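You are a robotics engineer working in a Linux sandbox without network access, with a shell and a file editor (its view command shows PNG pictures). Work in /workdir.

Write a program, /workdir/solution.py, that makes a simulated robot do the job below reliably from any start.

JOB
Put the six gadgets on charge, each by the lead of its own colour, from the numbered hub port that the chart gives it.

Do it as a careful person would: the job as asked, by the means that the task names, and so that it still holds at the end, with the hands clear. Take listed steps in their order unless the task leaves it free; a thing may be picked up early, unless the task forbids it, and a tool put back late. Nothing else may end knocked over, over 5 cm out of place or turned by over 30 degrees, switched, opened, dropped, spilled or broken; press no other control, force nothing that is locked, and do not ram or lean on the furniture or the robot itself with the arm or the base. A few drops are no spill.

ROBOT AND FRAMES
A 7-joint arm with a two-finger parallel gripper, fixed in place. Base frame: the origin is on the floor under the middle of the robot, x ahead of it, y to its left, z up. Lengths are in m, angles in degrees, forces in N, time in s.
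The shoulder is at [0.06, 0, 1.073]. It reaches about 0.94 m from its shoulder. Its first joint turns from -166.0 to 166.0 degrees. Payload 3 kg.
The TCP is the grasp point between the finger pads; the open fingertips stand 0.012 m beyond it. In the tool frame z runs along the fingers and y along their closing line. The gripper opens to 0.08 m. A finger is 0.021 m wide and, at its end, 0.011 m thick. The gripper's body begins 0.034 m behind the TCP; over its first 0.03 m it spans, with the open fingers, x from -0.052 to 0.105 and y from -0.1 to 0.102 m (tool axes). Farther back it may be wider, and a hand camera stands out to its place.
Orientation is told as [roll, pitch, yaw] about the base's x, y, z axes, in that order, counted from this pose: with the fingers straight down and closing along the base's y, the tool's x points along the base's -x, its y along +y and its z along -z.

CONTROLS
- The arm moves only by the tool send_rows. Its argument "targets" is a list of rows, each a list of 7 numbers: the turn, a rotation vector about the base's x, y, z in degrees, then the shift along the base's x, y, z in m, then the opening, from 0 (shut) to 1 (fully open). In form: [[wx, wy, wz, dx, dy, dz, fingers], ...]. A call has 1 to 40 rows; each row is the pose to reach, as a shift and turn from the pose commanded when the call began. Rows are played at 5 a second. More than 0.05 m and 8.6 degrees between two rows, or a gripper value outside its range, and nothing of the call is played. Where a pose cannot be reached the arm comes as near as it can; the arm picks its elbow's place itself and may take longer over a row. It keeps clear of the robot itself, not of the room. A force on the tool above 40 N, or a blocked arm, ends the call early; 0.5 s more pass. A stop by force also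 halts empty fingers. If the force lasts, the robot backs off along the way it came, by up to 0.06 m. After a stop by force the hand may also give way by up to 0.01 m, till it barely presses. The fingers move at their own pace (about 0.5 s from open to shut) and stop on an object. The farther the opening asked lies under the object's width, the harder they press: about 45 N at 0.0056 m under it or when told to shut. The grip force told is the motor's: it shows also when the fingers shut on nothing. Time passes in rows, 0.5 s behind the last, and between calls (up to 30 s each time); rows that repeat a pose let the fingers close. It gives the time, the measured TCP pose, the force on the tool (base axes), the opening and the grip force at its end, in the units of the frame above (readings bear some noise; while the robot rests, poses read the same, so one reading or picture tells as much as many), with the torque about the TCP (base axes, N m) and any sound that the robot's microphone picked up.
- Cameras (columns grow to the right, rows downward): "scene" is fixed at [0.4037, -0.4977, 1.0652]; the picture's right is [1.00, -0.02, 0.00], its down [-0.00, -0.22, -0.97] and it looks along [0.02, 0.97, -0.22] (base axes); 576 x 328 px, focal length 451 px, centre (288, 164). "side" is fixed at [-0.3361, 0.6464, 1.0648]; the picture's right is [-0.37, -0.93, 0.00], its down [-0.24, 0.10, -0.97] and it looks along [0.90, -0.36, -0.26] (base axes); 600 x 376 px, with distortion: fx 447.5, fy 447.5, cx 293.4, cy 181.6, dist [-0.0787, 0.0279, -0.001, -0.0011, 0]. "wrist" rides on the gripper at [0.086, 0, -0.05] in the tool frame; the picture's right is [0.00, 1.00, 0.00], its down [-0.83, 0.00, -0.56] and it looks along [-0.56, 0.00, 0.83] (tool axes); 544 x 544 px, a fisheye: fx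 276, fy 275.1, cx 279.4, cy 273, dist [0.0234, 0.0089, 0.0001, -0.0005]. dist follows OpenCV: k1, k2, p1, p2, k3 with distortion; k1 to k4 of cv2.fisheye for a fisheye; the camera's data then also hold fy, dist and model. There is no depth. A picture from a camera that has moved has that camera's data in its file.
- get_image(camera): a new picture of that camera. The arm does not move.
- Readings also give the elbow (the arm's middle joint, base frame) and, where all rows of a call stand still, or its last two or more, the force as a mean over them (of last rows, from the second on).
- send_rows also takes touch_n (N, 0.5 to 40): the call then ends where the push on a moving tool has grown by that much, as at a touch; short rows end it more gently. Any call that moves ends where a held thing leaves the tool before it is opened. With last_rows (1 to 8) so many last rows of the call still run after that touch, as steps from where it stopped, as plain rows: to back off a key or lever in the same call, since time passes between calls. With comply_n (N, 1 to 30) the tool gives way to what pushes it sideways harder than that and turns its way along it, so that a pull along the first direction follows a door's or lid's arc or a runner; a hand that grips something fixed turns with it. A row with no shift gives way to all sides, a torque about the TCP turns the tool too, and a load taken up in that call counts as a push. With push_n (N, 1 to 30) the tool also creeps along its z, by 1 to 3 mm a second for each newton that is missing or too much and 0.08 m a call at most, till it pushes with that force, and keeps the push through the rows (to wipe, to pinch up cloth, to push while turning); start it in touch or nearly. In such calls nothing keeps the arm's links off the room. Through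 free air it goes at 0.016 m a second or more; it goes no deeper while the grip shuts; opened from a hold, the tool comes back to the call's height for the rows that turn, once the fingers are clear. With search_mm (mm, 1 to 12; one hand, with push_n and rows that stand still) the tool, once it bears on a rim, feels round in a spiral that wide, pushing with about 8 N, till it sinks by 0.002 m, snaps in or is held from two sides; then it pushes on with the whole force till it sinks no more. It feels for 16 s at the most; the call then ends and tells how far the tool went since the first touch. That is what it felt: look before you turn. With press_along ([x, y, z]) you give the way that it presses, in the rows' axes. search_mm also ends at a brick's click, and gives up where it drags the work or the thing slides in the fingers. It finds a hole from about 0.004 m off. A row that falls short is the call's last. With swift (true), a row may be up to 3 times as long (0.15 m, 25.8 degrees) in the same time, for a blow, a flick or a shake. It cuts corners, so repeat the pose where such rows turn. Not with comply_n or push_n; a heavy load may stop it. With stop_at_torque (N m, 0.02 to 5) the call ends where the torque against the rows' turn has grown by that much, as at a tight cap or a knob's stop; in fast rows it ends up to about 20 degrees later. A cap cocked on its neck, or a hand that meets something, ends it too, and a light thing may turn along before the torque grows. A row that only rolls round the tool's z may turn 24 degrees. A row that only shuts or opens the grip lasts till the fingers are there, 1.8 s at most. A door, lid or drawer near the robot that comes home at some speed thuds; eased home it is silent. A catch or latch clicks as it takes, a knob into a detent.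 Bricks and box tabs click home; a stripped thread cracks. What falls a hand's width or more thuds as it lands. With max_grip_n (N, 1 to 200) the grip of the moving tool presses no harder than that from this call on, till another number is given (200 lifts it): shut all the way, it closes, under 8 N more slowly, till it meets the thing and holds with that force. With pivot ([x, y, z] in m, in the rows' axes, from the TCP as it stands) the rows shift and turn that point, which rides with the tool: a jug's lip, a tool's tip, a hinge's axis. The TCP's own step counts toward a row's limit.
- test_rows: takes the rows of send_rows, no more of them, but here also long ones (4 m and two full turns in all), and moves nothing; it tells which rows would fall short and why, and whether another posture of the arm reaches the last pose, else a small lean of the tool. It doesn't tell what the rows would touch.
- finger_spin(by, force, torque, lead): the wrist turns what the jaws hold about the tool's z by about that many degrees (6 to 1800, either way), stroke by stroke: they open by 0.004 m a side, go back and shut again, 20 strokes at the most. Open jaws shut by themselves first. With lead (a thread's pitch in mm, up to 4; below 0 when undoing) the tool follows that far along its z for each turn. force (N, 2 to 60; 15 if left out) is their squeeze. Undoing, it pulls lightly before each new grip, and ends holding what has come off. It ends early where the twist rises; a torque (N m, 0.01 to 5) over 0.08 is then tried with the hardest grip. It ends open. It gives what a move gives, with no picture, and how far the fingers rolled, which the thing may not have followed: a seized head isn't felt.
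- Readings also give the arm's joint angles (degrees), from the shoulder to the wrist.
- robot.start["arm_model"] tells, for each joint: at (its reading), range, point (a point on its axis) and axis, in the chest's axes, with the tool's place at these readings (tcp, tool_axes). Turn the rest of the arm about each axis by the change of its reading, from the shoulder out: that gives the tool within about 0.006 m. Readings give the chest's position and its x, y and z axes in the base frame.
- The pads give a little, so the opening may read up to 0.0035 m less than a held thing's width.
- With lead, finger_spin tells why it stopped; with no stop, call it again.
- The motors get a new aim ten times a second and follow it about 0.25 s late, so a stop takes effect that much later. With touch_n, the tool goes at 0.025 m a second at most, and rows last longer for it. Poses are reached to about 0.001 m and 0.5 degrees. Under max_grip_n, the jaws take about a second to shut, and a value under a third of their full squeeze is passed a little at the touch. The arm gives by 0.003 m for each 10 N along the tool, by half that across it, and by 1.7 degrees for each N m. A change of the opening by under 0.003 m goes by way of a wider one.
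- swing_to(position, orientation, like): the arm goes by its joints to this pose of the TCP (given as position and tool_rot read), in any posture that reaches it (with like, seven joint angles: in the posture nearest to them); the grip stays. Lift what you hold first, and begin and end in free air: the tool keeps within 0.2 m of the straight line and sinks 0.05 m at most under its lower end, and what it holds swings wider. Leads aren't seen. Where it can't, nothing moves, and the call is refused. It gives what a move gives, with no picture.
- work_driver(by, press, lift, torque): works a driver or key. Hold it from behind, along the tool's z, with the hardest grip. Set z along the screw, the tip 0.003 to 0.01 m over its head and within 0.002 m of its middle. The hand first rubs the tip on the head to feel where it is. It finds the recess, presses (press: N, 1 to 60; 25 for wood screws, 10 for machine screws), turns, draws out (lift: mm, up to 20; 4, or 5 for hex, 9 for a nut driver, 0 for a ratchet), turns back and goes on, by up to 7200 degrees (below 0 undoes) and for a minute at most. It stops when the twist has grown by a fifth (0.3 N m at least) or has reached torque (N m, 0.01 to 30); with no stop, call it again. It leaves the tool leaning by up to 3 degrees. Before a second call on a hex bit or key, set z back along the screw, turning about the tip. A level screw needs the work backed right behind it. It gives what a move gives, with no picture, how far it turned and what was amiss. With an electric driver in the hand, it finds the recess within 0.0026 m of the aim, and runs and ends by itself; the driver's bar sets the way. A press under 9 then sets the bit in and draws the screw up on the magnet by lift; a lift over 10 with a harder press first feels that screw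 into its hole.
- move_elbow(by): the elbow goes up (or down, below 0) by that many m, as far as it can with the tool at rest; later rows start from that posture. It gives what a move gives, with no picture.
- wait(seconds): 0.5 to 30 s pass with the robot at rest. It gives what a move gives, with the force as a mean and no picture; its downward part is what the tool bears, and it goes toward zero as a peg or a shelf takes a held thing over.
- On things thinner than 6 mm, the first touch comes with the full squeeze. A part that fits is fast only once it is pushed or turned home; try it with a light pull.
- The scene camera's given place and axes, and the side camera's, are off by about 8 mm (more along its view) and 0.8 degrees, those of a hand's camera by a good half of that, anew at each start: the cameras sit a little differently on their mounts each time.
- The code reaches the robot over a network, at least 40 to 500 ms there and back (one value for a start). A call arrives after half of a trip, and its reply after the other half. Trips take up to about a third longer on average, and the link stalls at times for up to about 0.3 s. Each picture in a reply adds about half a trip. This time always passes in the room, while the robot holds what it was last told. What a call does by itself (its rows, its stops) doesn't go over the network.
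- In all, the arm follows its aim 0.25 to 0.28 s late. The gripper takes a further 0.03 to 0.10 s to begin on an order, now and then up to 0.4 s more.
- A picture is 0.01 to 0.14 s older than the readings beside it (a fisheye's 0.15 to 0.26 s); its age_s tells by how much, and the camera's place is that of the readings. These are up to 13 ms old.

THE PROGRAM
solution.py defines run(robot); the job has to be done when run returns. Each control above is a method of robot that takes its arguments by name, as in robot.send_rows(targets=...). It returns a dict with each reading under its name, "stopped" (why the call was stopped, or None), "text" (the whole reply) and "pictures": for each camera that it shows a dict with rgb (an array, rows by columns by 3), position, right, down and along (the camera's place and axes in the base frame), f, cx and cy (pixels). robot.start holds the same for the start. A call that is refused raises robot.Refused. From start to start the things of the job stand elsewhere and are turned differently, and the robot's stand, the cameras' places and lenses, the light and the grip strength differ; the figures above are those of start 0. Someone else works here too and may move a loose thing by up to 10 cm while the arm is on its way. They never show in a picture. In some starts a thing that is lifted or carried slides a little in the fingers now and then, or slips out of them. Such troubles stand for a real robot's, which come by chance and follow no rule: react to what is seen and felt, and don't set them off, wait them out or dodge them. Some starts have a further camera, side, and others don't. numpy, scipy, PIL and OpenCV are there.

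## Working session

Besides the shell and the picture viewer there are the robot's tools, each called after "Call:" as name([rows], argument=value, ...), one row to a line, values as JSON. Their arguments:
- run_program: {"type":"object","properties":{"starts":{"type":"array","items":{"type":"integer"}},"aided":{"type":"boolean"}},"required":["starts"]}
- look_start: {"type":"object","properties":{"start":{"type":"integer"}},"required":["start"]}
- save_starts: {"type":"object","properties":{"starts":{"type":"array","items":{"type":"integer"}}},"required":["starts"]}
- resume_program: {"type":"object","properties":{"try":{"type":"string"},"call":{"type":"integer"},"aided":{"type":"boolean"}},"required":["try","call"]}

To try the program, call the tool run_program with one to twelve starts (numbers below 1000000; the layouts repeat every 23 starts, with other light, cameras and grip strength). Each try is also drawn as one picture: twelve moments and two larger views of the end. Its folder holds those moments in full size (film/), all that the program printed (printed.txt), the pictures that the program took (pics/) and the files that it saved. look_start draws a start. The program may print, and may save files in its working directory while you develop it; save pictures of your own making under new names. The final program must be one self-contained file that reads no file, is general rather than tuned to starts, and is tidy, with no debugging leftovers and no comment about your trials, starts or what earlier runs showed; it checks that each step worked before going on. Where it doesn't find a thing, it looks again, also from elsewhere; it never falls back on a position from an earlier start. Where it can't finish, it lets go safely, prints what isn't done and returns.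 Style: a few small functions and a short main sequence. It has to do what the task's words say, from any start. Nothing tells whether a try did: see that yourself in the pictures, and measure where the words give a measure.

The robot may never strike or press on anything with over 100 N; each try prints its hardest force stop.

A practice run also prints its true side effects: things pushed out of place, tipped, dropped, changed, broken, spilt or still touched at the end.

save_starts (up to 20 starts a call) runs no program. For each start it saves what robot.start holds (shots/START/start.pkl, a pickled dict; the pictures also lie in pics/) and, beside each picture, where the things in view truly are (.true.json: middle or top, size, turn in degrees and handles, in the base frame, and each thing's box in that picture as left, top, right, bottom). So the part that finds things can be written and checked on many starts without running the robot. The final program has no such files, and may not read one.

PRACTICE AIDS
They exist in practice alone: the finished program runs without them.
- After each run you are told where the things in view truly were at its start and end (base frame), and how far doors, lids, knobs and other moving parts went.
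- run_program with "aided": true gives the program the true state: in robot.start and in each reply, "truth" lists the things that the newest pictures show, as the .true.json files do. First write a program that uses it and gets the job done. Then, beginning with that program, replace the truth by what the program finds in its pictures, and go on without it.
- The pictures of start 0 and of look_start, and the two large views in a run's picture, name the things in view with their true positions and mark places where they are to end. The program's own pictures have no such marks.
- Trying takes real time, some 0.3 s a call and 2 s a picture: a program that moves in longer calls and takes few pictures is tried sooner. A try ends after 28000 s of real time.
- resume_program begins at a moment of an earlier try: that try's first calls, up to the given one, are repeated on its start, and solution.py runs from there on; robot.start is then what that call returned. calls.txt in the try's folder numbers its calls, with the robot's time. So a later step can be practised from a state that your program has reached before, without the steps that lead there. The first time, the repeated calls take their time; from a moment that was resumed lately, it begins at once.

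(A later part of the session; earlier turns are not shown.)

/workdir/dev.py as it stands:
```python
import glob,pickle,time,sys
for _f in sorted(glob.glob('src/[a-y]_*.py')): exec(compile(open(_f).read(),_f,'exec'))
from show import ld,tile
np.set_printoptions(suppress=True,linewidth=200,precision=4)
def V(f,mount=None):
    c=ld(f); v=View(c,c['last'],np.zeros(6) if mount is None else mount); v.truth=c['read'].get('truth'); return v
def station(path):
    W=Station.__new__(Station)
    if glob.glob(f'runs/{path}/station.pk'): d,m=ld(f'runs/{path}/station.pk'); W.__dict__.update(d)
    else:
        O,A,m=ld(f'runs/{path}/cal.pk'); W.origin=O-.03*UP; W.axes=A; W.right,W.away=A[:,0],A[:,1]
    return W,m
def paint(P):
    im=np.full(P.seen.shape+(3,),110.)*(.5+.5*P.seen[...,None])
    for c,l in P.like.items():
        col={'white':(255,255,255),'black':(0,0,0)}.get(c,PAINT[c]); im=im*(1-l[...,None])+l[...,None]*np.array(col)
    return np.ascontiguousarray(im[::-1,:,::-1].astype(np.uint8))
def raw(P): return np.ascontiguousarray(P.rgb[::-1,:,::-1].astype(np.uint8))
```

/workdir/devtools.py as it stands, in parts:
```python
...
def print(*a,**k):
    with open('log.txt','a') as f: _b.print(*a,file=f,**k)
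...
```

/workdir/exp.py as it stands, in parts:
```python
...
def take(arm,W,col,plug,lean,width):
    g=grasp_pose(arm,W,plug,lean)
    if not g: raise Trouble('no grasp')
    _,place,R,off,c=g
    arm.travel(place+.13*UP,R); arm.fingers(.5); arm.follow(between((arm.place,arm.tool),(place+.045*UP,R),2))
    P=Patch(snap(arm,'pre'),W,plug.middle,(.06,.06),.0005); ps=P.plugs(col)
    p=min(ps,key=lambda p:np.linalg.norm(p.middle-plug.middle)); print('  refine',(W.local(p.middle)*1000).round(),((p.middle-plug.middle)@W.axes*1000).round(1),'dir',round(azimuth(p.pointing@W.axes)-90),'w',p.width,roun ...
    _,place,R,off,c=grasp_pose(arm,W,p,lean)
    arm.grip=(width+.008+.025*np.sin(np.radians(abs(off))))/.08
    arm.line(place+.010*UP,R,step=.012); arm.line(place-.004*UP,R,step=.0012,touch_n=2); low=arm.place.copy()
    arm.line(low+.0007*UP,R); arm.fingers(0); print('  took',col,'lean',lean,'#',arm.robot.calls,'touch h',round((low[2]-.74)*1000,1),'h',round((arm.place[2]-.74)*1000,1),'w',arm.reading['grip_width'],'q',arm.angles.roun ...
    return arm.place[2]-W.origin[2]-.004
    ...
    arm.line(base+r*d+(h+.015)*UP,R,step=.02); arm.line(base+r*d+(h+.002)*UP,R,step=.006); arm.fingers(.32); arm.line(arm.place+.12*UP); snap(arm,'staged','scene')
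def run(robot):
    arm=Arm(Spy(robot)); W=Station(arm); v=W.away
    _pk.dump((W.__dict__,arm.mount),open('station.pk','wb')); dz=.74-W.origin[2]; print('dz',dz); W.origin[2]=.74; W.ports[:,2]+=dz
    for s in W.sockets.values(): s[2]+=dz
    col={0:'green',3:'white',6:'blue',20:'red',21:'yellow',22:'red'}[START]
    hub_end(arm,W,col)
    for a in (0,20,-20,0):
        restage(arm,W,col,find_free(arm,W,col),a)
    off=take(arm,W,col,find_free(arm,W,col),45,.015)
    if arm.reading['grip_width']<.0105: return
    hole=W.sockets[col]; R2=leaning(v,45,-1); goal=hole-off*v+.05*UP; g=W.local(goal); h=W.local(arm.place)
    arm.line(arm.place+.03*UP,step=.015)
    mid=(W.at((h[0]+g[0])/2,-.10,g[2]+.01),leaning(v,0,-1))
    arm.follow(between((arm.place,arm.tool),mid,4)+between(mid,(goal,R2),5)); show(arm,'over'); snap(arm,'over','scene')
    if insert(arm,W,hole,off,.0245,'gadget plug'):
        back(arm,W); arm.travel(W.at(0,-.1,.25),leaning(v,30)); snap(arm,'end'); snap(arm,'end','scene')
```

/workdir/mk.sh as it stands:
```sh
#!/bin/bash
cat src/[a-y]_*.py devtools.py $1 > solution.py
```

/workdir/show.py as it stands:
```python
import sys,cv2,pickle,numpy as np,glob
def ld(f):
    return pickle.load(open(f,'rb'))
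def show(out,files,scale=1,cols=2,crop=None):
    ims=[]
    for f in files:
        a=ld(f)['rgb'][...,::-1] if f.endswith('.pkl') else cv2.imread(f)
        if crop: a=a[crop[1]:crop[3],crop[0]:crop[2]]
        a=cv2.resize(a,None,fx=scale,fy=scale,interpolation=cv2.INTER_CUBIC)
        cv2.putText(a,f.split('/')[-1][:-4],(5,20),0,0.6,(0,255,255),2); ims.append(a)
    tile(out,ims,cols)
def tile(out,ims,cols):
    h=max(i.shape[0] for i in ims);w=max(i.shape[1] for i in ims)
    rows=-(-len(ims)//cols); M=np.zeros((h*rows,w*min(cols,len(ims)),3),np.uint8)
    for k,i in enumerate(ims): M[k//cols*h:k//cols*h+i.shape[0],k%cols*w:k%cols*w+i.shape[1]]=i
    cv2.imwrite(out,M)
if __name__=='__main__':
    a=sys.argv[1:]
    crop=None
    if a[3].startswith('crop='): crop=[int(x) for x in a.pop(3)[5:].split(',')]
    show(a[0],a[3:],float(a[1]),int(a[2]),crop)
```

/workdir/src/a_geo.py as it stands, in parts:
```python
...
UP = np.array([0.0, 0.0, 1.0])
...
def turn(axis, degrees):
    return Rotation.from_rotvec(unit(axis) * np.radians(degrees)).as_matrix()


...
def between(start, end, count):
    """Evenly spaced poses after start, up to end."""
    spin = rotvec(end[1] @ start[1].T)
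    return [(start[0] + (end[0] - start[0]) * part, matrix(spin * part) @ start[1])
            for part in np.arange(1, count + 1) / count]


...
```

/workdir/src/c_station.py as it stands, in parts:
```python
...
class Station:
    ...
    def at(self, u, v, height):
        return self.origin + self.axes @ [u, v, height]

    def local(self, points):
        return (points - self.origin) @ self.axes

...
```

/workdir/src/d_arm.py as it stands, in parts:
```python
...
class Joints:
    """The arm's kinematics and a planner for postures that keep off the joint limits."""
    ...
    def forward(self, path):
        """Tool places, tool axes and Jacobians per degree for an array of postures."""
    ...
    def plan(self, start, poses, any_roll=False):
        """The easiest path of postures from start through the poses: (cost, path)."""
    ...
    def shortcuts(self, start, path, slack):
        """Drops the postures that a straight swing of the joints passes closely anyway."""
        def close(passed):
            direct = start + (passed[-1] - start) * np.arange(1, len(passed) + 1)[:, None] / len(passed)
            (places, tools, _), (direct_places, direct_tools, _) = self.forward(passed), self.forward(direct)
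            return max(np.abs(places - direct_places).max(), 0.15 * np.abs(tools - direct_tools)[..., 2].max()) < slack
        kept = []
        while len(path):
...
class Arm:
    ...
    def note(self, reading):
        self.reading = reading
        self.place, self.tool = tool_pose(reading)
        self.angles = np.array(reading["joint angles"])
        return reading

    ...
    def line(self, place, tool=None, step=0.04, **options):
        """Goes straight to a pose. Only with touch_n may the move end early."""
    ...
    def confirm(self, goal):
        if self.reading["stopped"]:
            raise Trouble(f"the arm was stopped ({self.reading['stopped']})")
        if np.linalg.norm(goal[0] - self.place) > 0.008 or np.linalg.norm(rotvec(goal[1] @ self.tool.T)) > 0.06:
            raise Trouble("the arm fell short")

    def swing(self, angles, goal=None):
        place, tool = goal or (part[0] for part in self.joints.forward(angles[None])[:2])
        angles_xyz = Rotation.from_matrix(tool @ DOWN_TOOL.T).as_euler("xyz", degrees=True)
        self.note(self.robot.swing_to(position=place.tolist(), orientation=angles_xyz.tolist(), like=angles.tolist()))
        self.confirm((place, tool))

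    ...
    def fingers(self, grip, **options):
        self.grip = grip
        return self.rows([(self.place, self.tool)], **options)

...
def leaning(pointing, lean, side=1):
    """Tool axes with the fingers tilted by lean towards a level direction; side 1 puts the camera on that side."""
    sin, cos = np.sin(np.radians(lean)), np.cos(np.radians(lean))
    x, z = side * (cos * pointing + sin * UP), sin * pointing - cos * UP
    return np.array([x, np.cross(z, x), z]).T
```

Call:
run_program(starts=[0,3,6,20,21,22], aided=true)

```text
start 0: the program crashed; ended at 65 s after 33 calls; force stops 0; side effects: charge green usb is still touched; picture: runs/013_start0/film.png
truly, at the start (base frame, m): charging lead middle [0.45, 0.244, 0.742]; hub plug middle [0.492, 0.332, 0.744], turned -23.0 degrees; gadget plug middle [0.54, 0.311, 0.744], turned -23.0 degrees; charging lead middle [0.146, 0.497, 0.742]; hub plug middle [0.232, 0.563, 0.744], turned -67.0 degrees; gadget plug middle [0.252, 0.515, 0.744], turned -67.0 degrees; charging lead middle [0.534, 0.105, 0.742]; hub plug middle [0.624, 0.165, 0.744], turned -70.0 degrees; gadget plug middle [0.641, 0.116, 0.744], turned -70.0 degrees; charging lead middle [0.248, 0.389, 0.742]; hub plug middle [0.333, 0.456, 0.744], turned -66.0 degrees; gadget plug middle [0.354, 0.408, 0.744], turned -66.0 degrees; charging lead middle [0.357, 0.349, 0.742]; hub plug middle [0.423, 0.435, 0.744], turned -52.0 degrees; gadget plug middle [0.455, 0.394, 0.744], turned -52.0 degrees; charging lead middle [0.451, 0.166, 0.742]
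truly, at the end (base frame, m): charging lead middle [0.45, 0.244, 0.742]; hub plug middle [0.492, 0.332, 0.744], turned -23.0 degrees; gadget plug middle [0.54, 0.311, 0.744], turned -23.0 degrees; charging lead middle [0.146, 0.497, 0.742]; hub plug middle [0.232, 0.563, 0.744], turned -67.0 degrees; gadget plug middle [0.252, 0.515, 0.744], turned -67.0 degrees; charging lead middle [0.552, 0.095, 0.924]; hub plug middle [0.594, 0.139, 1.067], turned -45.0 degrees; gadget plug middle [0.611, 0.093, 0.755], turned 161.0 degrees; charging lead middle [0.248, 0.389, 0.742]; hub plug middle [0.333, 0.456, 0.744], turned -66.0 degrees; gadget plug middle [0.354, 0.408, 0.744], turned -66.0 degrees; charging lead middle [0.357, 0.349, 0.742]; hub plug middle [0.423, 0.435, 0.744], turned -52.0 degrees; gadget plug middle [0.455, 0.394, 0.744], turned -52.0 degrees; charging lead middle [0.451, 0.166, 0.742]
Traceback (most recent call last):
  File "solution.py", line 756, in run
    hub_end(arm,W,col)
    ~~~~~~~^^^^^^^^^^^
  File "solution.py", line 735, in hub_end
    arm.follow(best[1]); print('  roll',best[2],round(best[0]),arm.angles.round()); snap(arm,'laid','scene')
    ~~~~~~~~~~^^^^^^^^^
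  File "solution.py", line 540, in follow
    self.swing(angles)
    ~~~~~~~~~~^^^^^^^^
  File "solution.py", line 532, in swing
    self.note(self.robot.swing_to(position=place.tolist(), orientation=angles_xyz.tolist(), like=angles.tolist()))
              ~~~~~~~~~~~~~~~~~~~^^^^^^^^^^^^^^^^^^^^^^^^^^^^^^^^^^^^^^^^^^^^^^^^^^^^^^^^^^^^^^^^^^^^^^^^^^^^^^^^
  File "solution.py", line 662, in call
    r=f(**kw); s.calls+=1
Refused: it found no way there; nothing moved

start 3: the program crashed; ended at 54 s after 33 calls; force stops 0; side effects: charge white usb is still touched; picture: runs/013_start3/film.png
truly, at the start (base frame, m): charging lead middle [0.478, 0.214, 0.742]; hub plug middle [0.485, 0.322, 0.744], turned -18.0 degrees; gadget plug middle [0.535, 0.305, 0.744], turned -18.0 degrees; charging lead middle [0.3, 0.363, 0.745]; hub plug middle [0.311, 0.474, 0.744], turned -16.0 degrees; gadget plug middle [0.359, 0.45, 0.744], turned -20.0 degrees; charging lead middle [0.677, 0.095, 0.742]; hub plug middle [0.738, 0.184, 0.744], turned -48.0 degrees; gadget plug middle [0.772, 0.145, 0.744], turned -48.0 degrees; charging lead middle [0.335, 0.356, 0.743]; hub plug middle [0.421, 0.42, 0.744], turned -70.0 degrees; gadget plug middle [0.442, 0.372, 0.744], turned -66.0 degrees; charging lead middle [0.5, 0.279, 0.746]; hub plug middle [0.561, 0.368, 0.744], turned -51.0 degrees; gadget plug middle [0.593, 0.327, 0.744], turned -51.0 degrees; charging lead middle [0.532, 0.118, 0.742]
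truly, at the end (base frame, m): charging lead middle [0.478, 0.214, 0.742]; hub plug middle [0.485, 0.322, 0.744], turned -18.0 degrees; gadget plug middle [0.535, 0.305, 0.744], turned -18.0 degrees; charging lead middle [0.3, 0.363, 0.745]; hub plug middle [0.311, 0.474, 0.744], turned -16.0 degrees; gadget plug middle [0.359, 0.45, 0.744], turned -20.0 degrees; charging lead middle [0.677, 0.095, 0.742]; hub plug middle [0.738, 0.184, 0.744], turned -48.0 degrees; gadget plug middle [0.772, 0.145, 0.744], turned -48.0 degrees; charging lead middle [0.335, 0.356, 0.743]; hub plug middle [0.421, 0.42, 0.744], turned -70.0 degrees; gadget plug middle [0.442, 0.372, 0.744], turned -66.0 degrees; charging lead middle [0.466, 0.268, 0.921]; hub plug middle [0.496, 0.305, 1.068], turned -45.0 degrees; gadget plug middle [0.539, 0.282, 0.754], turned 160.0 degrees; charging lead middle [0.532, 0.118, 0.742]
Traceback (most recent call last):
  File "solution.py", line 756, in run
    hub_end(arm,W,col)
    ~~~~~~~^^^^^^^^^^^
  File "solution.py", line 735, in hub_end
    arm.follow(best[1]); print('  roll',best[2],round(best[0]),arm.angles.round()); snap(arm,'laid','scene')
    ~~~~~~~~~~^^^^^^^^^
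  File "solution.py", line 540, in follow
    self.swing(angles)
    ~~~~~~~~~~^^^^^^^^
  File "solution.py", line 532, in swing
    self.note(self.robot.swing_to(position=place.tolist(), orientation=angles_xyz.tolist(), like=angles.tolist()))
              ~~~~~~~~~~~~~~~~~~~^^^^^^^^^^^^^^^^^^^^^^^^^^^^^^^^^^^^^^^^^^^^^^^^^^^^^^^^^^^^^^^^^^^^^^^^^^^^^^^^
  File "solution.py", line 662, in call
    r=f(**kw); s.calls+=1
Refused: it found no way there; nothing moved

start 6: the program crashed; ended at 60 s after 33 calls; force stops 0; side effects: charge blue usb is still touched; picture: runs/013_start6/film.png
truly, at the start (base frame, m): charging lead middle [0.465, 0.35, 0.743]; hub plug middle [0.507, 0.458, 0.744], turned -32.0 degrees; gadget plug middle [0.535, 0.417, 0.744], turned -28.0 degrees; charging lead middle [0.302, 0.634, 0.742]; hub plug middle [0.327, 0.74, 0.744], turned -27.0 degrees; gadget plug middle [0.373, 0.715, 0.744], turned -27.0 degrees; charging lead middle [0.611, 0.194, 0.742]; hub plug middle [0.669, 0.286, 0.744], turned -46.0 degrees; gadget plug middle [0.704, 0.248, 0.744], turned -46.0 degrees; charging lead middle [0.258, 0.449, 0.742]; hub plug middle [0.319, 0.538, 0.744], turned -48.0 degrees; gadget plug middle [0.353, 0.498, 0.744], turned -48.0 degrees; charging lead middle [0.356, 0.457, 0.742]; hub plug middle [0.424, 0.544, 0.744], turned -55.0 degrees; gadget plug middle [0.453, 0.501, 0.744], turned -55.0 degrees; charging lead middle [0.485, 0.296, 0.743]
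truly, at the end (base frame, m): charging lead middle [0.465, 0.35, 0.743]; hub plug middle [0.507, 0.458, 0.744], turned -32.0 degrees; gadget plug middle [0.535, 0.417, 0.744], turned -28.0 degrees; charging lead middle [0.163, 0.568, 0.925]; hub plug middle [0.231, 0.641, 1.068], turned -45.0 degrees; gadget plug middle [0.132, 0.51, 0.747], turned 143.0 degrees; charging lead middle [0.611, 0.194, 0.742]; hub plug middle [0.669, 0.286, 0.744], turned -46.0 degrees; gadget plug middle [0.704, 0.248, 0.744], turned -46.0 degrees; charging lead middle [0.258, 0.449, 0.742]; hub plug middle [0.319, 0.538, 0.744], turned -48.0 degrees; gadget plug middle [0.353, 0.498, 0.744], turned -48.0 degrees; charging lead middle [0.356, 0.457, 0.742]; hub plug middle [0.424, 0.544, 0.744], turned -55.0 degrees; gadget plug middle [0.453, 0.501, 0.744], turned -55.0 degrees; charging lead middle [0.485, 0.296, 0.743]
Traceback (most recent call last):
  File "solution.py", line 756, in run
    hub_end(arm,W,col)
    ~~~~~~~^^^^^^^^^^^
  File "solution.py", line 735, in hub_end
    arm.follow(best[1]); print('  roll',best[2],round(best[0]),arm.angles.round()); snap(arm,'laid','scene')
    ~~~~~~~~~~^^^^^^^^^
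  File "solution.py", line 540, in follow
    self.swing(angles)
    ~~~~~~~~~~^^^^^^^^
  File "solution.py", line 532, in swing
    self.note(self.robot.swing_to(position=place.tolist(), orientation=angles_xyz.tolist(), like=angles.tolist()))
              ~~~~~~~~~~~~~~~~~~~^^^^^^^^^^^^^^^^^^^^^^^^^^^^^^^^^^^^^^^^^^^^^^^^^^^^^^^^^^^^^^^^^^^^^^^^^^^^^^^^
  File "solution.py", line 662, in call
    r=f(**kw); s.calls+=1
Refused: it found no way there; nothing moved

start 20: the program crashed; ended at 57 s after 31 calls; force stops 1, the hardest at 40 N; side effects: charge red usb is still touched; picture: runs/013_start20/film.png
truly, at the start (base frame, m): charging lead middle [0.546, 0.118, 0.742]; hub plug middle [0.589, 0.217, 0.744], turned -37.0 degrees; gadget plug middle [0.63, 0.185, 0.744], turned -37.0 degrees; charging lead middle [0.323, 0.438, 0.742]; hub plug middle [0.404, 0.509, 0.744], turned -62.0 degrees; gadget plug middle [0.428, 0.463, 0.744], turned -62.0 degrees; charging lead middle [0.607, -0.052, 0.742]; hub plug middle [0.666, 0.038, 0.744], turned -47.0 degrees; gadget plug middle [0.701, 0.0, 0.744], turned -47.0 degrees; charging lead middle [0.383, 0.216, 0.742]; hub plug middle [0.397, 0.323, 0.744], turned -21.0 degrees; gadget plug middle [0.445, 0.304, 0.744], turned -21.0 degrees; charging lead middle [0.478, 0.227, 0.742]; hub plug middle [0.542, 0.315, 0.744], turned -50.0 degrees; gadget plug middle [0.575, 0.275, 0.744], turned -50.0 degrees; charging lead middle [0.591, 0.063, 0.742]
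truly, at the end (base frame, m): charging lead middle [0.515, 0.14, 0.921]; hub plug middle [0.552, 0.179, 1.068], turned -44.0 degrees; gadget plug middle [0.58, 0.15, 0.754], turned 160.0 degrees; charging lead middle [0.323, 0.438, 0.742]; hub plug middle [0.404, 0.509, 0.744], turned -62.0 degrees; gadget plug middle [0.428, 0.463, 0.744], turned -62.0 degrees; charging lead middle [0.607, -0.052, 0.742]; hub plug middle [0.666, 0.038, 0.744], turned -47.0 degrees; gadget plug middle [0.701, 0.0, 0.744], turned -47.0 degrees; charging lead middle [0.383, 0.216, 0.742]; hub plug middle [0.397, 0.323, 0.744], turned -21.0 degrees; gadget plug middle [0.445, 0.304, 0.744], turned -21.0 degrees; charging lead middle [0.478, 0.227, 0.742]; hub plug middle [0.542, 0.315, 0.744], turned -50.0 degrees; gadget plug middle [0.575, 0.275, 0.744], turned -50.0 degrees; charging lead middle [0.591, 0.063, 0.742]
Traceback (most recent call last):
  File "solution.py", line 756, in run
    hub_end(arm,W,col)
    ~~~~~~~^^^^^^^^^^^
  File "solution.py", line 735, in hub_end
    arm.follow(best[1]); print('  roll',best[2],round(best[0]),arm.angles.round()); snap(arm,'laid','scene')
    ~~~~~~~~~~^^^^^^^^^
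  File "solution.py", line 540, in follow
    self.swing(angles)
    ~~~~~~~~~~^^^^^^^^
  File "solution.py", line 532, in swing
    self.note(self.robot.swing_to(position=place.tolist(), orientation=angles_xyz.tolist(), like=angles.tolist()))
              ~~~~~~~~~~~~~~~~~~~^^^^^^^^^^^^^^^^^^^^^^^^^^^^^^^^^^^^^^^^^^^^^^^^^^^^^^^^^^^^^^^^^^^^^^^^^^^^^^^^
  File "solution.py", line 662, in call
    r=f(**kw); s.calls+=1
Refused: it found no way there; nothing moved

start 21: the program crashed; ended at 56 s after 33 calls; force stops 0; side effects: charge yellow usb is still touched; picture: runs/013_start21/film.png
truly, at the start (base frame, m): charging lead middle [0.547, 0.274, 0.742]; hub plug middle [0.576, 0.378, 0.744], turned -29.0 degrees; gadget plug middle [0.621, 0.352, 0.744], turned -29.0 degrees; charging lead middle [0.293, 0.537, 0.742]; hub plug middle [0.368, 0.616, 0.744], turned -57.0 degrees; gadget plug middle [0.395, 0.572, 0.744], turned -57.0 degrees; charging lead middle [0.605, 0.064, 0.74]; hub plug middle [0.636, 0.167, 0.744], turned -31.0 degrees; gadget plug middle [0.681, 0.14, 0.744], turned -31.0 degrees; charging lead middle [0.37, 0.428, 0.742]; hub plug middle [0.432, 0.516, 0.744], turned -49.0 degrees; gadget plug middle [0.466, 0.476, 0.744], turned -49.0 degrees; charging lead middle [0.481, 0.359, 0.742]; hub plug middle [0.507, 0.464, 0.744], turned -28.0 degrees; gadget plug middle [0.552, 0.439, 0.744], turned -28.0 degrees; charging lead middle [0.623, 0.202, 0.742]
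truly, at the end (base frame, m): charging lead middle [0.547, 0.274, 0.742]; hub plug middle [0.576, 0.378, 0.744], turned -29.0 degrees; gadget plug middle [0.621, 0.352, 0.744], turned -29.0 degrees; charging lead middle [0.293, 0.537, 0.742]; hub plug middle [0.368, 0.616, 0.744], turned -57.0 degrees; gadget plug middle [0.395, 0.572, 0.744], turned -57.0 degrees; charging lead middle [0.605, 0.064, 0.74]; hub plug middle [0.636, 0.167, 0.744], turned -31.0 degrees; gadget plug middle [0.681, 0.14, 0.744], turned -31.0 degrees; charging lead middle [0.367, 0.448, 0.947]; hub plug middle [0.433, 0.419, 1.069], turned -135.0 degrees; gadget plug middle [0.366, 0.437, 0.762], turned 117.0 degrees; charging lead middle [0.481, 0.359, 0.742]; hub plug middle [0.507, 0.464, 0.744], turned -28.0 degrees; gadget plug middle [0.552, 0.439, 0.744], turned -28.0 degrees; charging lead middle [0.623, 0.202, 0.742]
Traceback (most recent call last):
  File "solution.py", line 756, in run
    hub_end(arm,W,col)
    ~~~~~~~^^^^^^^^^^^
  File "solution.py", line 735, in hub_end
    arm.follow(best[1]); print('  roll',best[2],round(best[0]),arm.angles.round()); snap(arm,'laid','scene')
    ~~~~~~~~~~^^^^^^^^^
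  File "solution.py", line 540, in follow
    self.swing(angles)
    ~~~~~~~~~~^^^^^^^^
  File "solution.py", line 532, in swing
    self.note(self.robot.swing_to(position=place.tolist(), orientation=angles_xyz.tolist(), like=angles.tolist()))
              ~~~~~~~~~~~~~~~~~~~^^^^^^^^^^^^^^^^^^^^^^^^^^^^^^^^^^^^^^^^^^^^^^^^^^^^^^^^^^^^^^^^^^^^^^^^^^^^^^^^
  File "solution.py", line 662, in call
    r=f(**kw); s.calls+=1
Refused: it found no way there; nothing moved

start 22: the program crashed; ended at 50 s after 33 calls; force stops 1, the hardest at 40 N; side effects: charge red usb is still touched; picture: runs/013_start22/film.png
truly, at the start (base frame, m): charging lead middle [0.481, -0.226, 0.742]; hub plug middle [0.586, -0.199, 0.744], turned -89.0 degrees; gadget plug middle [0.585, -0.251, 0.744], turned -89.0 degrees; charging lead middle [0.506, 0.161, 0.742]; hub plug middle [0.608, 0.125, 0.744], turned -123.0 degrees; gadget plug middle [0.579, 0.082, 0.744], turned -123.0 degrees; charging lead middle [0.44, -0.387, 0.742]; hub plug middle [0.531, -0.327, 0.744], turned -71.0 degrees; gadget plug middle [0.547, -0.377, 0.744], turned -71.0 degrees; charging lead middle [0.412, -0.105, 0.742]; hub plug middle [0.479, -0.02, 0.744], turned -52.0 degrees; gadget plug middle [0.51, -0.061, 0.744], turned -52.0 degrees; charging lead middle [0.474, -0.091, 0.746]; hub plug middle [0.58, -0.079, 0.744], turned -98.0 degrees; gadget plug middle [0.572, -0.131, 0.744], turned -98.0 degrees; charging lead middle [0.496, -0.36, 0.747]
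truly, at the end (base frame, m): charging lead middle [0.48, -0.202, 0.92]; hub plug middle [0.518, -0.2, 1.068], turned -94.0 degrees; gadget plug middle [0.542, -0.244, 0.754], turned 106.0 degrees; charging lead middle [0.506, 0.161, 0.742]; hub plug middle [0.608, 0.125, 0.744], turned -123.0 degrees; gadget plug middle [0.579, 0.082, 0.744], turned -123.0 degrees; charging lead middle [0.44, -0.387, 0.742]; hub plug middle [0.531, -0.327, 0.744], turned -71.0 degrees; gadget plug middle [0.547, -0.377, 0.744], turned -71.0 degrees; charging lead middle [0.412, -0.105, 0.742]; hub plug middle [0.479, -0.02, 0.744], turned -52.0 degrees; gadget plug middle [0.51, -0.061, 0.744], turned -52.0 degrees; charging lead middle [0.474, -0.091, 0.746]; hub plug middle [0.58, -0.079, 0.744], turned -98.0 degrees; gadget plug middle [0.572, -0.131, 0.744], turned -98.0 degrees; charging lead middle [0.496, -0.36, 0.747]
Traceback (most recent call last):
  File "solution.py", line 756, in run
    hub_end(arm,W,col)
    ~~~~~~~^^^^^^^^^^^
  File "solution.py", line 735, in hub_end
    arm.follow(best[1]); print('  roll',best[2],round(best[0]),arm.angles.round()); snap(arm,'laid','scene')
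    ~~~~~~~~~~^^^^^^^^^
  File "solution.py", line 540, in follow
    self.swing(angles)
    ~~~~~~~~~~^^^^^^^^
  File "solution.py", line 532, in swing
    self.note(self.robot.swing_to(position=place.tolist(), orientation=angles_xyz.tolist(), like=angles.tolist()))
              ~~~~~~~~~~~~~~~~~~~^^^^^^^^^^^^^^^^^^^^^^^^^^^^^^^^^^^^^^^^^^^^^^^^^^^^^^^^^^^^^^^^^^^^^^^^^^^^^^^^
  File "solution.py", line 662, in call
    r=f(**kw); s.calls+=1
Refused: it found no way there; nothing moved
```

```bash
cd /workdir && for s in 0 3 6 20 21 22; do cat runs/013_start$s/log.txt; tail -4 runs/013_start$s/calls.txt | tr '\n' ';'; echo; done; cat > t1.py <<'EOF'
import os; os.environ['OPENBLAS_NUM_THREADS']='1'
exec(open('dev.py').read())
import re
for st,col in [(3,'white'),(21,'yellow'),(22,'red')]:
    S=ld(f'shots/{st}/start.pkl'); J=Joints(S); W,m=station(f'013_start{st}'); v=W.away
    q=np.array(re.findall(r'q \[(.*)\]',open(f'runs/013_start{st}/log.txt').read())[0].split(),float)
    P,T,_=J.forward(q[None]); here=W.local(P[0]); pu=W.local(W.ports[W.chart[col]])[0]; best=None;R2=leaning(v,45,-1)
    for s in (1,-1):
        high=(W.at(here[0],-.17,.34),leaning(v,45)); over=W.at(pu,-.2,.34)
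        poses=between((P[0]+.03*UP,T[0]),high,4)+[(high[0]+(over-high[0])*f,leaning(v,45)@turn(UP,s*180*f)) for f in np.arange(1,7)/6]+[(W.at(pu,a,b),R2) for a,b in [(-.21,.29),(-.2,.24),(-.14,.19),(-.07,.14),(-.0125,.1)]]
        c,path=J.plan(q,poses)
        if best is None or c<best[0]: best=c,path,s
    print(st,q,best[0],best[2]); print(np.array(J.shortcuts(q,best[1],.025)).round())
EOF
python3 t1.py
```

```text
dz 0.0005689200690817131
  refine [ 257. -122.    4.] [ 0.2 -1.1  0. ] dir -25 w 0.015 0.86 off 6 clear 0.067
  took green lean 45 # 30 touch h 15.9 h 17.3 w 0.0146 q [ 56.  44. -36. 123. 150.  32.  45.]
29 57.5 s send_rows;30 58.8 s send_rows;31 60.4 s send_rows;32 63.9 s swing_to;
dz 0.0003475455243066028
  refine [-28. -73.   4.] [ 0.6 -1.4  0. ] dir -5 w 0.015 0.71 off 0 clear 0.026
  took white lean 45 # 30 touch h 16.1 h 16.8 w 0.0147 q [ 80.  51. -39. 115. 151.  26.  56.]
29 47.3 s send_rows;30 48.4 s send_rows;31 49.7 s send_rows;32 53.9 s swing_to;
dz 0.0002790778283149331
  refine [-305.  -26.    4.] [ 0.9 -1.5  0. ] dir 17 w 0.015 0.9 off 0 clear 0.007
  took blue lean 45 # 29 touch h 15.9 h 16.4 w 0.0149 q [  60.   63.    6.   74. -113.    5.  -70.]
29 54.3 s send_rows;30 55.6 s send_rows;31 58.5 s swing_to;32 60.0 s swing_to;
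dz 0.00047005266004263024
  refine [  49. -111.    4.] [ 0.6 -1.4  0. ] dir 7 w 0.015 0.88 off 0 clear 0.063
  took red lean 45 # 28 touch h 16.0 h 16.9 w 0.0145 q [ 30.  35.  -9. 124. 128.  32.  29.]
27 50.6 s send_rows;28 52.0 s send_rows;29 53.5 s send_rows;30 56.5 s swing_to;
dz 0.0006409062515035924
  refine [-174. -110.    4.] [0.6 0.1 0. ] dir -5 w 0.016 0.88 off 0 clear 0.065
  took yellow lean 45 # 29 touch h 15.9 h 17.2 w 0.0148 q [  30.   44.   23.  112. -142.   26.  -42.]
29 49.0 s send_rows;30 50.2 s send_rows;31 53.3 s swing_to;32 56.3 s swing_to;
dz 0.0006098747811770222
  refine [ 34. -95.   4.] [ 0.4 -0.8  0. ] dir 0 w 0.015 0.88 off 0 clear 0.05
  took red lean 45 # 29 touch h 15.9 h 16.0 w 0.0148 q [ -7.  35. -14. 126. 142.  31.  26.]
29 44.5 s send_rows;30 45.8 s send_rows;31 48.3 s swing_to;32 49.5 s swing_to;
3 [ 80.  51. -39. 115. 151.  26.  56.] 18.33076605631456 -1
[[  69.   14.  -27.  128.  129.    7.   55.]
 [  59.  -11.  -14.  138.  115.   -4.   62.]
 [  24.  -10.   -7.  139.   63.   20.  -82.]
 [  23.    2.   -6.  137.   87.   19. -107.]
 [  28.   42.   -3.   98.  103.   15. -116.]]
21 [  30.   44.   23.  112. -142.   26.  -42.] 19.836292804272208 1
[[  34.   16.   16.  124. -115.   10.  -64.]
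 [  37.   -5.   10.  135.  -83.    2.  -94.]
 [  41.  -10.    6.  148.   -5.   -2.  -83.]
 [  53.   -5.   -1.  141.   93.   -4.  -88.]
 [  59.   18.  -10.  123.  115.    2. -110.]
 [  61.   46.  -15.   93.  124.    5. -113.]]
22 [ -7.  35. -14. 126. 142.  31.  26.] 31.949610420892952 -1
[[  16.   -8.  -34.  142.  123.    6.   41.]
 [  25.  -22.  -40.  140.  128.   -8.   31.]
 [  19.  -29.  -16.  151.  120.  -12. -121.]
 [  15.  -15.  -17.  152.  131.   -1. -135.]
 [  22.   32.  -26.  118.  143.   17. -135.]]
```

```bash
cd /workdir && python3 - <<'EOF'
s=open('src/d_arm.py').read()
s=s.replace('''            return max(np.abs(places - direct_places).max(), 0.15 * np.abs(tools - direct_tools)[..., 2].max()) < slack
''','''            gap = max(np.abs(places - direct_places).max(), 0.15 * np.abs(tools - direct_tools)[..., 2].max())
            return len(passed) == 1 or gap < slack and np.abs(passed[-1] - start)[4:].sum() < 100
''')
s=s.replace('''    def swing(self, angles, goal=None):
''','''    def swing(self, angles, goal=None, splits=2):
''')
s=s.replace('''        self.note(self.robot.swing_to(position=place.tolist(), orientation=angles_xyz.tolist(), like=angles.tolist()))
        self.confirm((place, tool))
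''','''        try:
            self.note(self.robot.swing_to(position=place.tolist(), orientation=angles_xyz.tolist(), like=angles.tolist()))
        except self.robot.Refused:
            if splits:
                self.swing((self.angles + angles) / 2, None, splits - 1)
                self.swing(angles, goal, splits - 1)
            else:
                self.line(place, tool)
        self.confirm((place, tool))
''')
open('src/d_arm.py','w').write(s)
s=open('devtools.py').read()
s=s.replace("            r=f(**kw); s.calls+=1\n","""            s.calls+=1
            try: r=f(**kw)
            except s.Refused as e: print('    REFUSED #',s.calls,name,e,np.round(s.last['joint angles']),np.round(kw.get('like',[]))); raise
            st=r.get('stopped') or ''
            if st and 'as much as was asked' not in st and 'sank' not in st: print('    STOP #',s.calls,name,st[:110],r.get('position'))
            if r.get('heard') and r['heard']!='snap': print('    HEARD #',s.calls,r['heard'])
            if name=='swing_to' and np.abs(np.array(r['joint angles'])-kw['like']).max()>12: print('    UNLIKE #',s.calls,np.round(r['joint angles']),np.round(kw['like']))
""")
open('devtools.py','w').write(s)
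s=open('exp.py').read()
s=s.replace("arm.line(place-.004*UP,R,step=.0012,touch_n=2); low=arm.place.copy()\n    arm.line(low+.0007*UP,R); arm.fingers(0)","arm.line(place+.001*UP,R,step=.0012,touch_n=2); low=arm.place.copy()\n    arm.fingers(0)")
s=s.replace("def run(robot):","def run(robot):\n    try: run2(robot)\n    except Exception:\n        import traceback; print(traceback.format_exc()[-700:])\ndef run2(robot):")
open('exp.py','w').write(s)
EOF
./mk.sh exp.py
```

```text
(no output)
```

Call:
run_program(starts=[0,3,6,20,21,22], aided=true)

```text
start 0: the program ran to its end; ended at 178 s after 90 calls; force stops 0; side effects: none; picture: runs/014_start0/film.png
truly, at the start (base frame, m): charging lead middle [0.45, 0.244, 0.742]; hub plug middle [0.492, 0.332, 0.744], turned -23.0 degrees; gadget plug middle [0.54, 0.311, 0.744], turned -23.0 degrees; charging lead middle [0.146, 0.497, 0.742]; hub plug middle [0.232, 0.563, 0.744], turned -67.0 degrees; gadget plug middle [0.252, 0.515, 0.744], turned -67.0 degrees; charging lead middle [0.534, 0.105, 0.742]; hub plug middle [0.624, 0.165, 0.744], turned -70.0 degrees; gadget plug middle [0.641, 0.116, 0.744], turned -70.0 degrees; charging lead middle [0.248, 0.389, 0.742]; hub plug middle [0.333, 0.456, 0.744], turned -66.0 degrees; gadget plug middle [0.354, 0.408, 0.744], turned -66.0 degrees; charging lead middle [0.357, 0.349, 0.742]; hub plug middle [0.423, 0.435, 0.744], turned -52.0 degrees; gadget plug middle [0.455, 0.394, 0.744], turned -52.0 degrees; charging lead middle [0.451, 0.166, 0.742]
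truly, at the end (base frame, m): charging lead middle [0.445, 0.241, 0.742]; hub plug middle [0.484, 0.326, 0.744], turned -23.0 degrees; gadget plug middle [0.54, 0.309, 0.744], turned -25.0 degrees; charging lead middle [0.146, 0.497, 0.742]; hub plug middle [0.232, 0.563, 0.744], turned -67.0 degrees; gadget plug middle [0.252, 0.515, 0.744], turned -67.0 degrees; charging lead middle [0.503, 0.289, 0.769]; hub plug middle [0.544, 0.41, 0.778], turned 135.0 degrees; gadget plug middle [0.409, 0.143, 0.744], turned -37.0 degrees; charging lead middle [0.248, 0.389, 0.742]; hub plug middle [0.333, 0.456, 0.744], turned -66.0 degrees; gadget plug middle [0.354, 0.408, 0.744], turned -66.0 degrees; charging lead middle [0.357, 0.349, 0.742]; hub plug middle [0.423, 0.435, 0.744], turned -52.0 degrees; gadget plug middle [0.455, 0.394, 0.744], turned -52.0 degrees; charging lead middle [0.449, 0.167, 0.742]

start 3: the program ran to its end; ended at 121 s after 75 calls; force stops 0; side effects: none; picture: runs/014_start3/film.png
truly, at the start (base frame, m): charging lead middle [0.478, 0.214, 0.742]; hub plug middle [0.485, 0.322, 0.744], turned -18.0 degrees; gadget plug middle [0.535, 0.305, 0.744], turned -18.0 degrees; charging lead middle [0.3, 0.363, 0.745]; hub plug middle [0.311, 0.474, 0.744], turned -16.0 degrees; gadget plug middle [0.359, 0.45, 0.744], turned -20.0 degrees; charging lead middle [0.677, 0.095, 0.742]; hub plug middle [0.738, 0.184, 0.744], turned -48.0 degrees; gadget plug middle [0.772, 0.145, 0.744], turned -48.0 degrees; charging lead middle [0.335, 0.356, 0.743]; hub plug middle [0.421, 0.42, 0.744], turned -70.0 degrees; gadget plug middle [0.442, 0.372, 0.744], turned -66.0 degrees; charging lead middle [0.5, 0.279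, 0.746]; hub plug middle [0.561, 0.368, 0.744], turned -51.0 degrees; gadget plug middle [0.593, 0.327, 0.744], turned -51.0 degrees; charging lead middle [0.532, 0.118, 0.742]
truly, at the end (base frame, m): charging lead middle [0.478, 0.214, 0.742]; hub plug middle [0.485, 0.322, 0.744], turned -18.0 degrees; gadget plug middle [0.535, 0.305, 0.744], turned -18.0 degrees; charging lead middle [0.3, 0.363, 0.745]; hub plug middle [0.311, 0.474, 0.744], turned -16.0 degrees; gadget plug middle [0.359, 0.45, 0.744], turned -20.0 degrees; charging lead middle [0.677, 0.092, 0.742]; hub plug middle [0.734, 0.182, 0.744], turned -44.0 degrees; gadget plug middle [0.772, 0.145, 0.744], turned -48.0 degrees; charging lead middle [0.335, 0.356, 0.743]; hub plug middle [0.421, 0.42, 0.744], turned -70.0 degrees; gadget plug middle [0.442, 0.372, 0.744], turned -66.0 degrees; charging lead middle [0.679, 0.207, 0.772]; hub plug middle [0.735, 0.289, 0.778], turned 135.0 degrees; gadget plug middle [0.554, 0.117, 0.748], turned 137.0 degrees; charging lead middle [0.532, 0.118, 0.742]

start 6: the program ran to its end; ended at 263 s after 152 calls; force stops 0; side effects: none; picture: runs/014_start6/film.png
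truly, at the start (base frame, m): charging lead middle [0.465, 0.35, 0.743]; hub plug middle [0.507, 0.458, 0.744], turned -32.0 degrees; gadget plug middle [0.535, 0.417, 0.744], turned -28.0 degrees; charging lead middle [0.302, 0.634, 0.742]; hub plug middle [0.327, 0.74, 0.744], turned -27.0 degrees; gadget plug middle [0.373, 0.715, 0.744], turned -27.0 degrees; charging lead middle [0.611, 0.194, 0.742]; hub plug middle [0.669, 0.286, 0.744], turned -46.0 degrees; gadget plug middle [0.704, 0.248, 0.744], turned -46.0 degrees; charging lead middle [0.258, 0.449, 0.742]; hub plug middle [0.319, 0.538, 0.744], turned -48.0 degrees; gadget plug middle [0.353, 0.498, 0.744], turned -48.0 degrees; charging lead middle [0.356, 0.457, 0.742]; hub plug middle [0.424, 0.544, 0.744], turned -55.0 degrees; gadget plug middle [0.453, 0.501, 0.744], turned -55.0 degrees; charging lead middle [0.485, 0.296, 0.743]
truly, at the end (base frame, m): charging lead middle [0.465, 0.35, 0.743]; hub plug middle [0.507, 0.458, 0.744], turned -32.0 degrees; gadget plug middle [0.535, 0.417, 0.744], turned -28.0 degrees; charging lead middle [0.464, 0.724, 0.876]; hub plug middle [0.452, 0.643, 0.778], turned 135.0 degrees; gadget plug middle [0.492, 0.694, 0.902], turned 135.0 degrees; charging lead middle [0.611, 0.194, 0.742]; hub plug middle [0.669, 0.286, 0.744], turned -46.0 degrees; gadget plug middle [0.704, 0.248, 0.744], turned -46.0 degrees; charging lead middle [0.257, 0.449, 0.742]; hub plug middle [0.316, 0.54, 0.744], turned -49.0 degrees; gadget plug middle [0.353, 0.499, 0.744], turned -48.0 degrees; charging lead middle [0.356, 0.457, 0.742]; hub plug middle [0.424, 0.544, 0.744], turned -55.0 degrees; gadget plug middle [0.453, 0.501, 0.744], turned -55.0 degrees;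 charging lead middle [0.485, 0.296, 0.743]

start 20: the program ran to its end; ended at 200 s after 106 calls; force stops 0; side effects: none; picture: runs/014_start20/film.png
truly, at the start (base frame, m): charging lead middle [0.546, 0.118, 0.742]; hub plug middle [0.589, 0.217, 0.744], turned -37.0 degrees; gadget plug middle [0.63, 0.185, 0.744], turned -37.0 degrees; charging lead middle [0.323, 0.438, 0.742]; hub plug middle [0.404, 0.509, 0.744], turned -62.0 degrees; gadget plug middle [0.428, 0.463, 0.744], turned -62.0 degrees; charging lead middle [0.607, -0.052, 0.742]; hub plug middle [0.666, 0.038, 0.744], turned -47.0 degrees; gadget plug middle [0.701, 0.0, 0.744], turned -47.0 degrees; charging lead middle [0.383, 0.216, 0.742]; hub plug middle [0.397, 0.323, 0.744], turned -21.0 degrees; gadget plug middle [0.445, 0.304, 0.744], turned -21.0 degrees; charging lead middle [0.478, 0.227, 0.742]; hub plug middle [0.542, 0.315, 0.744], turned -50.0 degrees; gadget plug middle [0.575, 0.275, 0.744], turned -50.0 degrees; charging lead middle [0.591, 0.063, 0.742]
truly, at the end (base frame, m): charging lead middle [0.476, 0.31, 0.774]; hub plug middle [0.564, 0.389, 0.779], turned 135.0 degrees; gadget plug middle [0.316, 0.281, 0.746], turned 3.0 degrees; charging lead middle [0.323, 0.438, 0.742]; hub plug middle [0.404, 0.509, 0.744], turned -62.0 degrees; gadget plug middle [0.428, 0.463, 0.744], turned -62.0 degrees; charging lead middle [0.607, -0.052, 0.742]; hub plug middle [0.666, 0.038, 0.744], turned -47.0 degrees; gadget plug middle [0.701, 0.0, 0.744], turned -47.0 degrees; charging lead middle [0.383, 0.216, 0.742]; hub plug middle [0.397, 0.323, 0.744], turned -21.0 degrees; gadget plug middle [0.445, 0.303, 0.744], turned -21.0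 degrees; charging lead middle [0.482, 0.223, 0.742]; hub plug middle [0.542, 0.315, 0.744], turned -46.0 degrees; gadget plug middle [0.574, 0.277, 0.744], turned -48.0 degrees; charging lead middle [0.591, 0.063, 0.742]

start 21: the program ran to its end; ended at 251 s after 146 calls; force stops 0; side effects: charge yellow usb c is still touched; charge yellow is still touched; picture: runs/014_start21/film.png
truly, at the start (base frame, m): charging lead middle [0.547, 0.274, 0.742]; hub plug middle [0.576, 0.378, 0.744], turned -29.0 degrees; gadget plug middle [0.621, 0.352, 0.744], turned -29.0 degrees; charging lead middle [0.293, 0.537, 0.742]; hub plug middle [0.368, 0.616, 0.744], turned -57.0 degrees; gadget plug middle [0.395, 0.572, 0.744], turned -57.0 degrees; charging lead middle [0.605, 0.064, 0.74]; hub plug middle [0.636, 0.167, 0.744], turned -31.0 degrees; gadget plug middle [0.681, 0.14, 0.744], turned -31.0 degrees; charging lead middle [0.37, 0.428, 0.742]; hub plug middle [0.432, 0.516, 0.744], turned -49.0 degrees; gadget plug middle [0.466, 0.476, 0.744], turned -49.0 degrees; charging lead middle [0.481, 0.359, 0.742]; hub plug middle [0.507, 0.464, 0.744], turned -28.0 degrees; gadget plug middle [0.552, 0.439, 0.744], turned -28.0 degrees; charging lead middle [0.623, 0.202, 0.742]
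truly, at the end (base frame, m): charging lead middle [0.55, 0.272, 0.742]; hub plug middle [0.576, 0.378, 0.744], turned -28.0 degrees; gadget plug middle [0.621, 0.352, 0.744], turned -29.0 degrees; charging lead middle [0.293, 0.537, 0.742]; hub plug middle [0.368, 0.616, 0.744], turned -57.0 degrees; gadget plug middle [0.395, 0.572, 0.744], turned -57.0 degrees; charging lead middle [0.605, 0.064, 0.74]; hub plug middle [0.636, 0.167, 0.744], turned -31.0 degrees; gadget plug middle [0.681, 0.14, 0.744], turned -31.0 degrees; charging lead middle [0.648, 0.469, 0.824]; hub plug middle [0.607, 0.488, 0.778], turned 135.0 degrees; gadget plug middle [0.71, 0.474, 0.863], turned 111.0 degrees; charging lead middle [0.48, 0.36, 0.742]; hub plug middle [0.507, 0.465, 0.744], turned -31.0 degrees; gadget plug middle [0.552, 0.439, 0.744], turned -28.0 degrees; charging lead middle [0.623, 0.202, 0.742]

start 22: the program ran to its end; ended at 76 s after 44 calls; force stops 0; side effects: charge red usb is still touched; picture: runs/014_start22/film.png
truly, at the start (base frame, m): charging lead middle [0.481, -0.226, 0.742]; hub plug middle [0.586, -0.199, 0.744], turned -89.0 degrees; gadget plug middle [0.585, -0.251, 0.744], turned -89.0 degrees; charging lead middle [0.506, 0.161, 0.742]; hub plug middle [0.608, 0.125, 0.744], turned -123.0 degrees; gadget plug middle [0.579, 0.082, 0.744], turned -123.0 degrees; charging lead middle [0.44, -0.387, 0.742]; hub plug middle [0.531, -0.327, 0.744], turned -71.0 degrees; gadget plug middle [0.547, -0.377, 0.744], turned -71.0 degrees; charging lead middle [0.412, -0.105, 0.742]; hub plug middle [0.479, -0.02, 0.744], turned -52.0 degrees; gadget plug middle [0.51, -0.061, 0.744], turned -52.0 degrees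; charging lead middle [0.474, -0.091, 0.746]; hub plug middle [0.58, -0.079, 0.744], turned -98.0 degrees; gadget plug middle [0.572, -0.131, 0.744], turned -98.0 degrees; charging lead middle [0.496, -0.36, 0.747]
truly, at the end (base frame, m): charging lead middle [0.662, -0.135, 0.782]; hub plug middle [0.674, -0.075, 0.779], turned 91.0 degrees; gadget plug middle [0.546, -0.144, 0.746], turned 99.0 degrees; charging lead middle [0.506, 0.161, 0.742]; hub plug middle [0.608, 0.125, 0.744], turned -123.0 degrees; gadget plug middle [0.579, 0.082, 0.744], turned -123.0 degrees; charging lead middle [0.44, -0.387, 0.742]; hub plug middle [0.531, -0.327, 0.744], turned -71.0 degrees; gadget plug middle [0.547, -0.377, 0.744], turned -71.0 degrees; charging lead middle [0.412, -0.105, 0.742]; hub plug middle [0.479, -0.02, 0.744], turned -52.0 degrees; gadget plug middle [0.51, -0.061, 0.744], turned -52.0 degrees; charging lead middle [0.474, -0.091, 0.746]; hub plug middle [0.58, -0.079, 0.744], turned -98.0 degrees; gadget plug middle [0.572, -0.131, 0.744], turned -99.0 degrees; charging lead middle [0.496, -0.36, 0.747]
```

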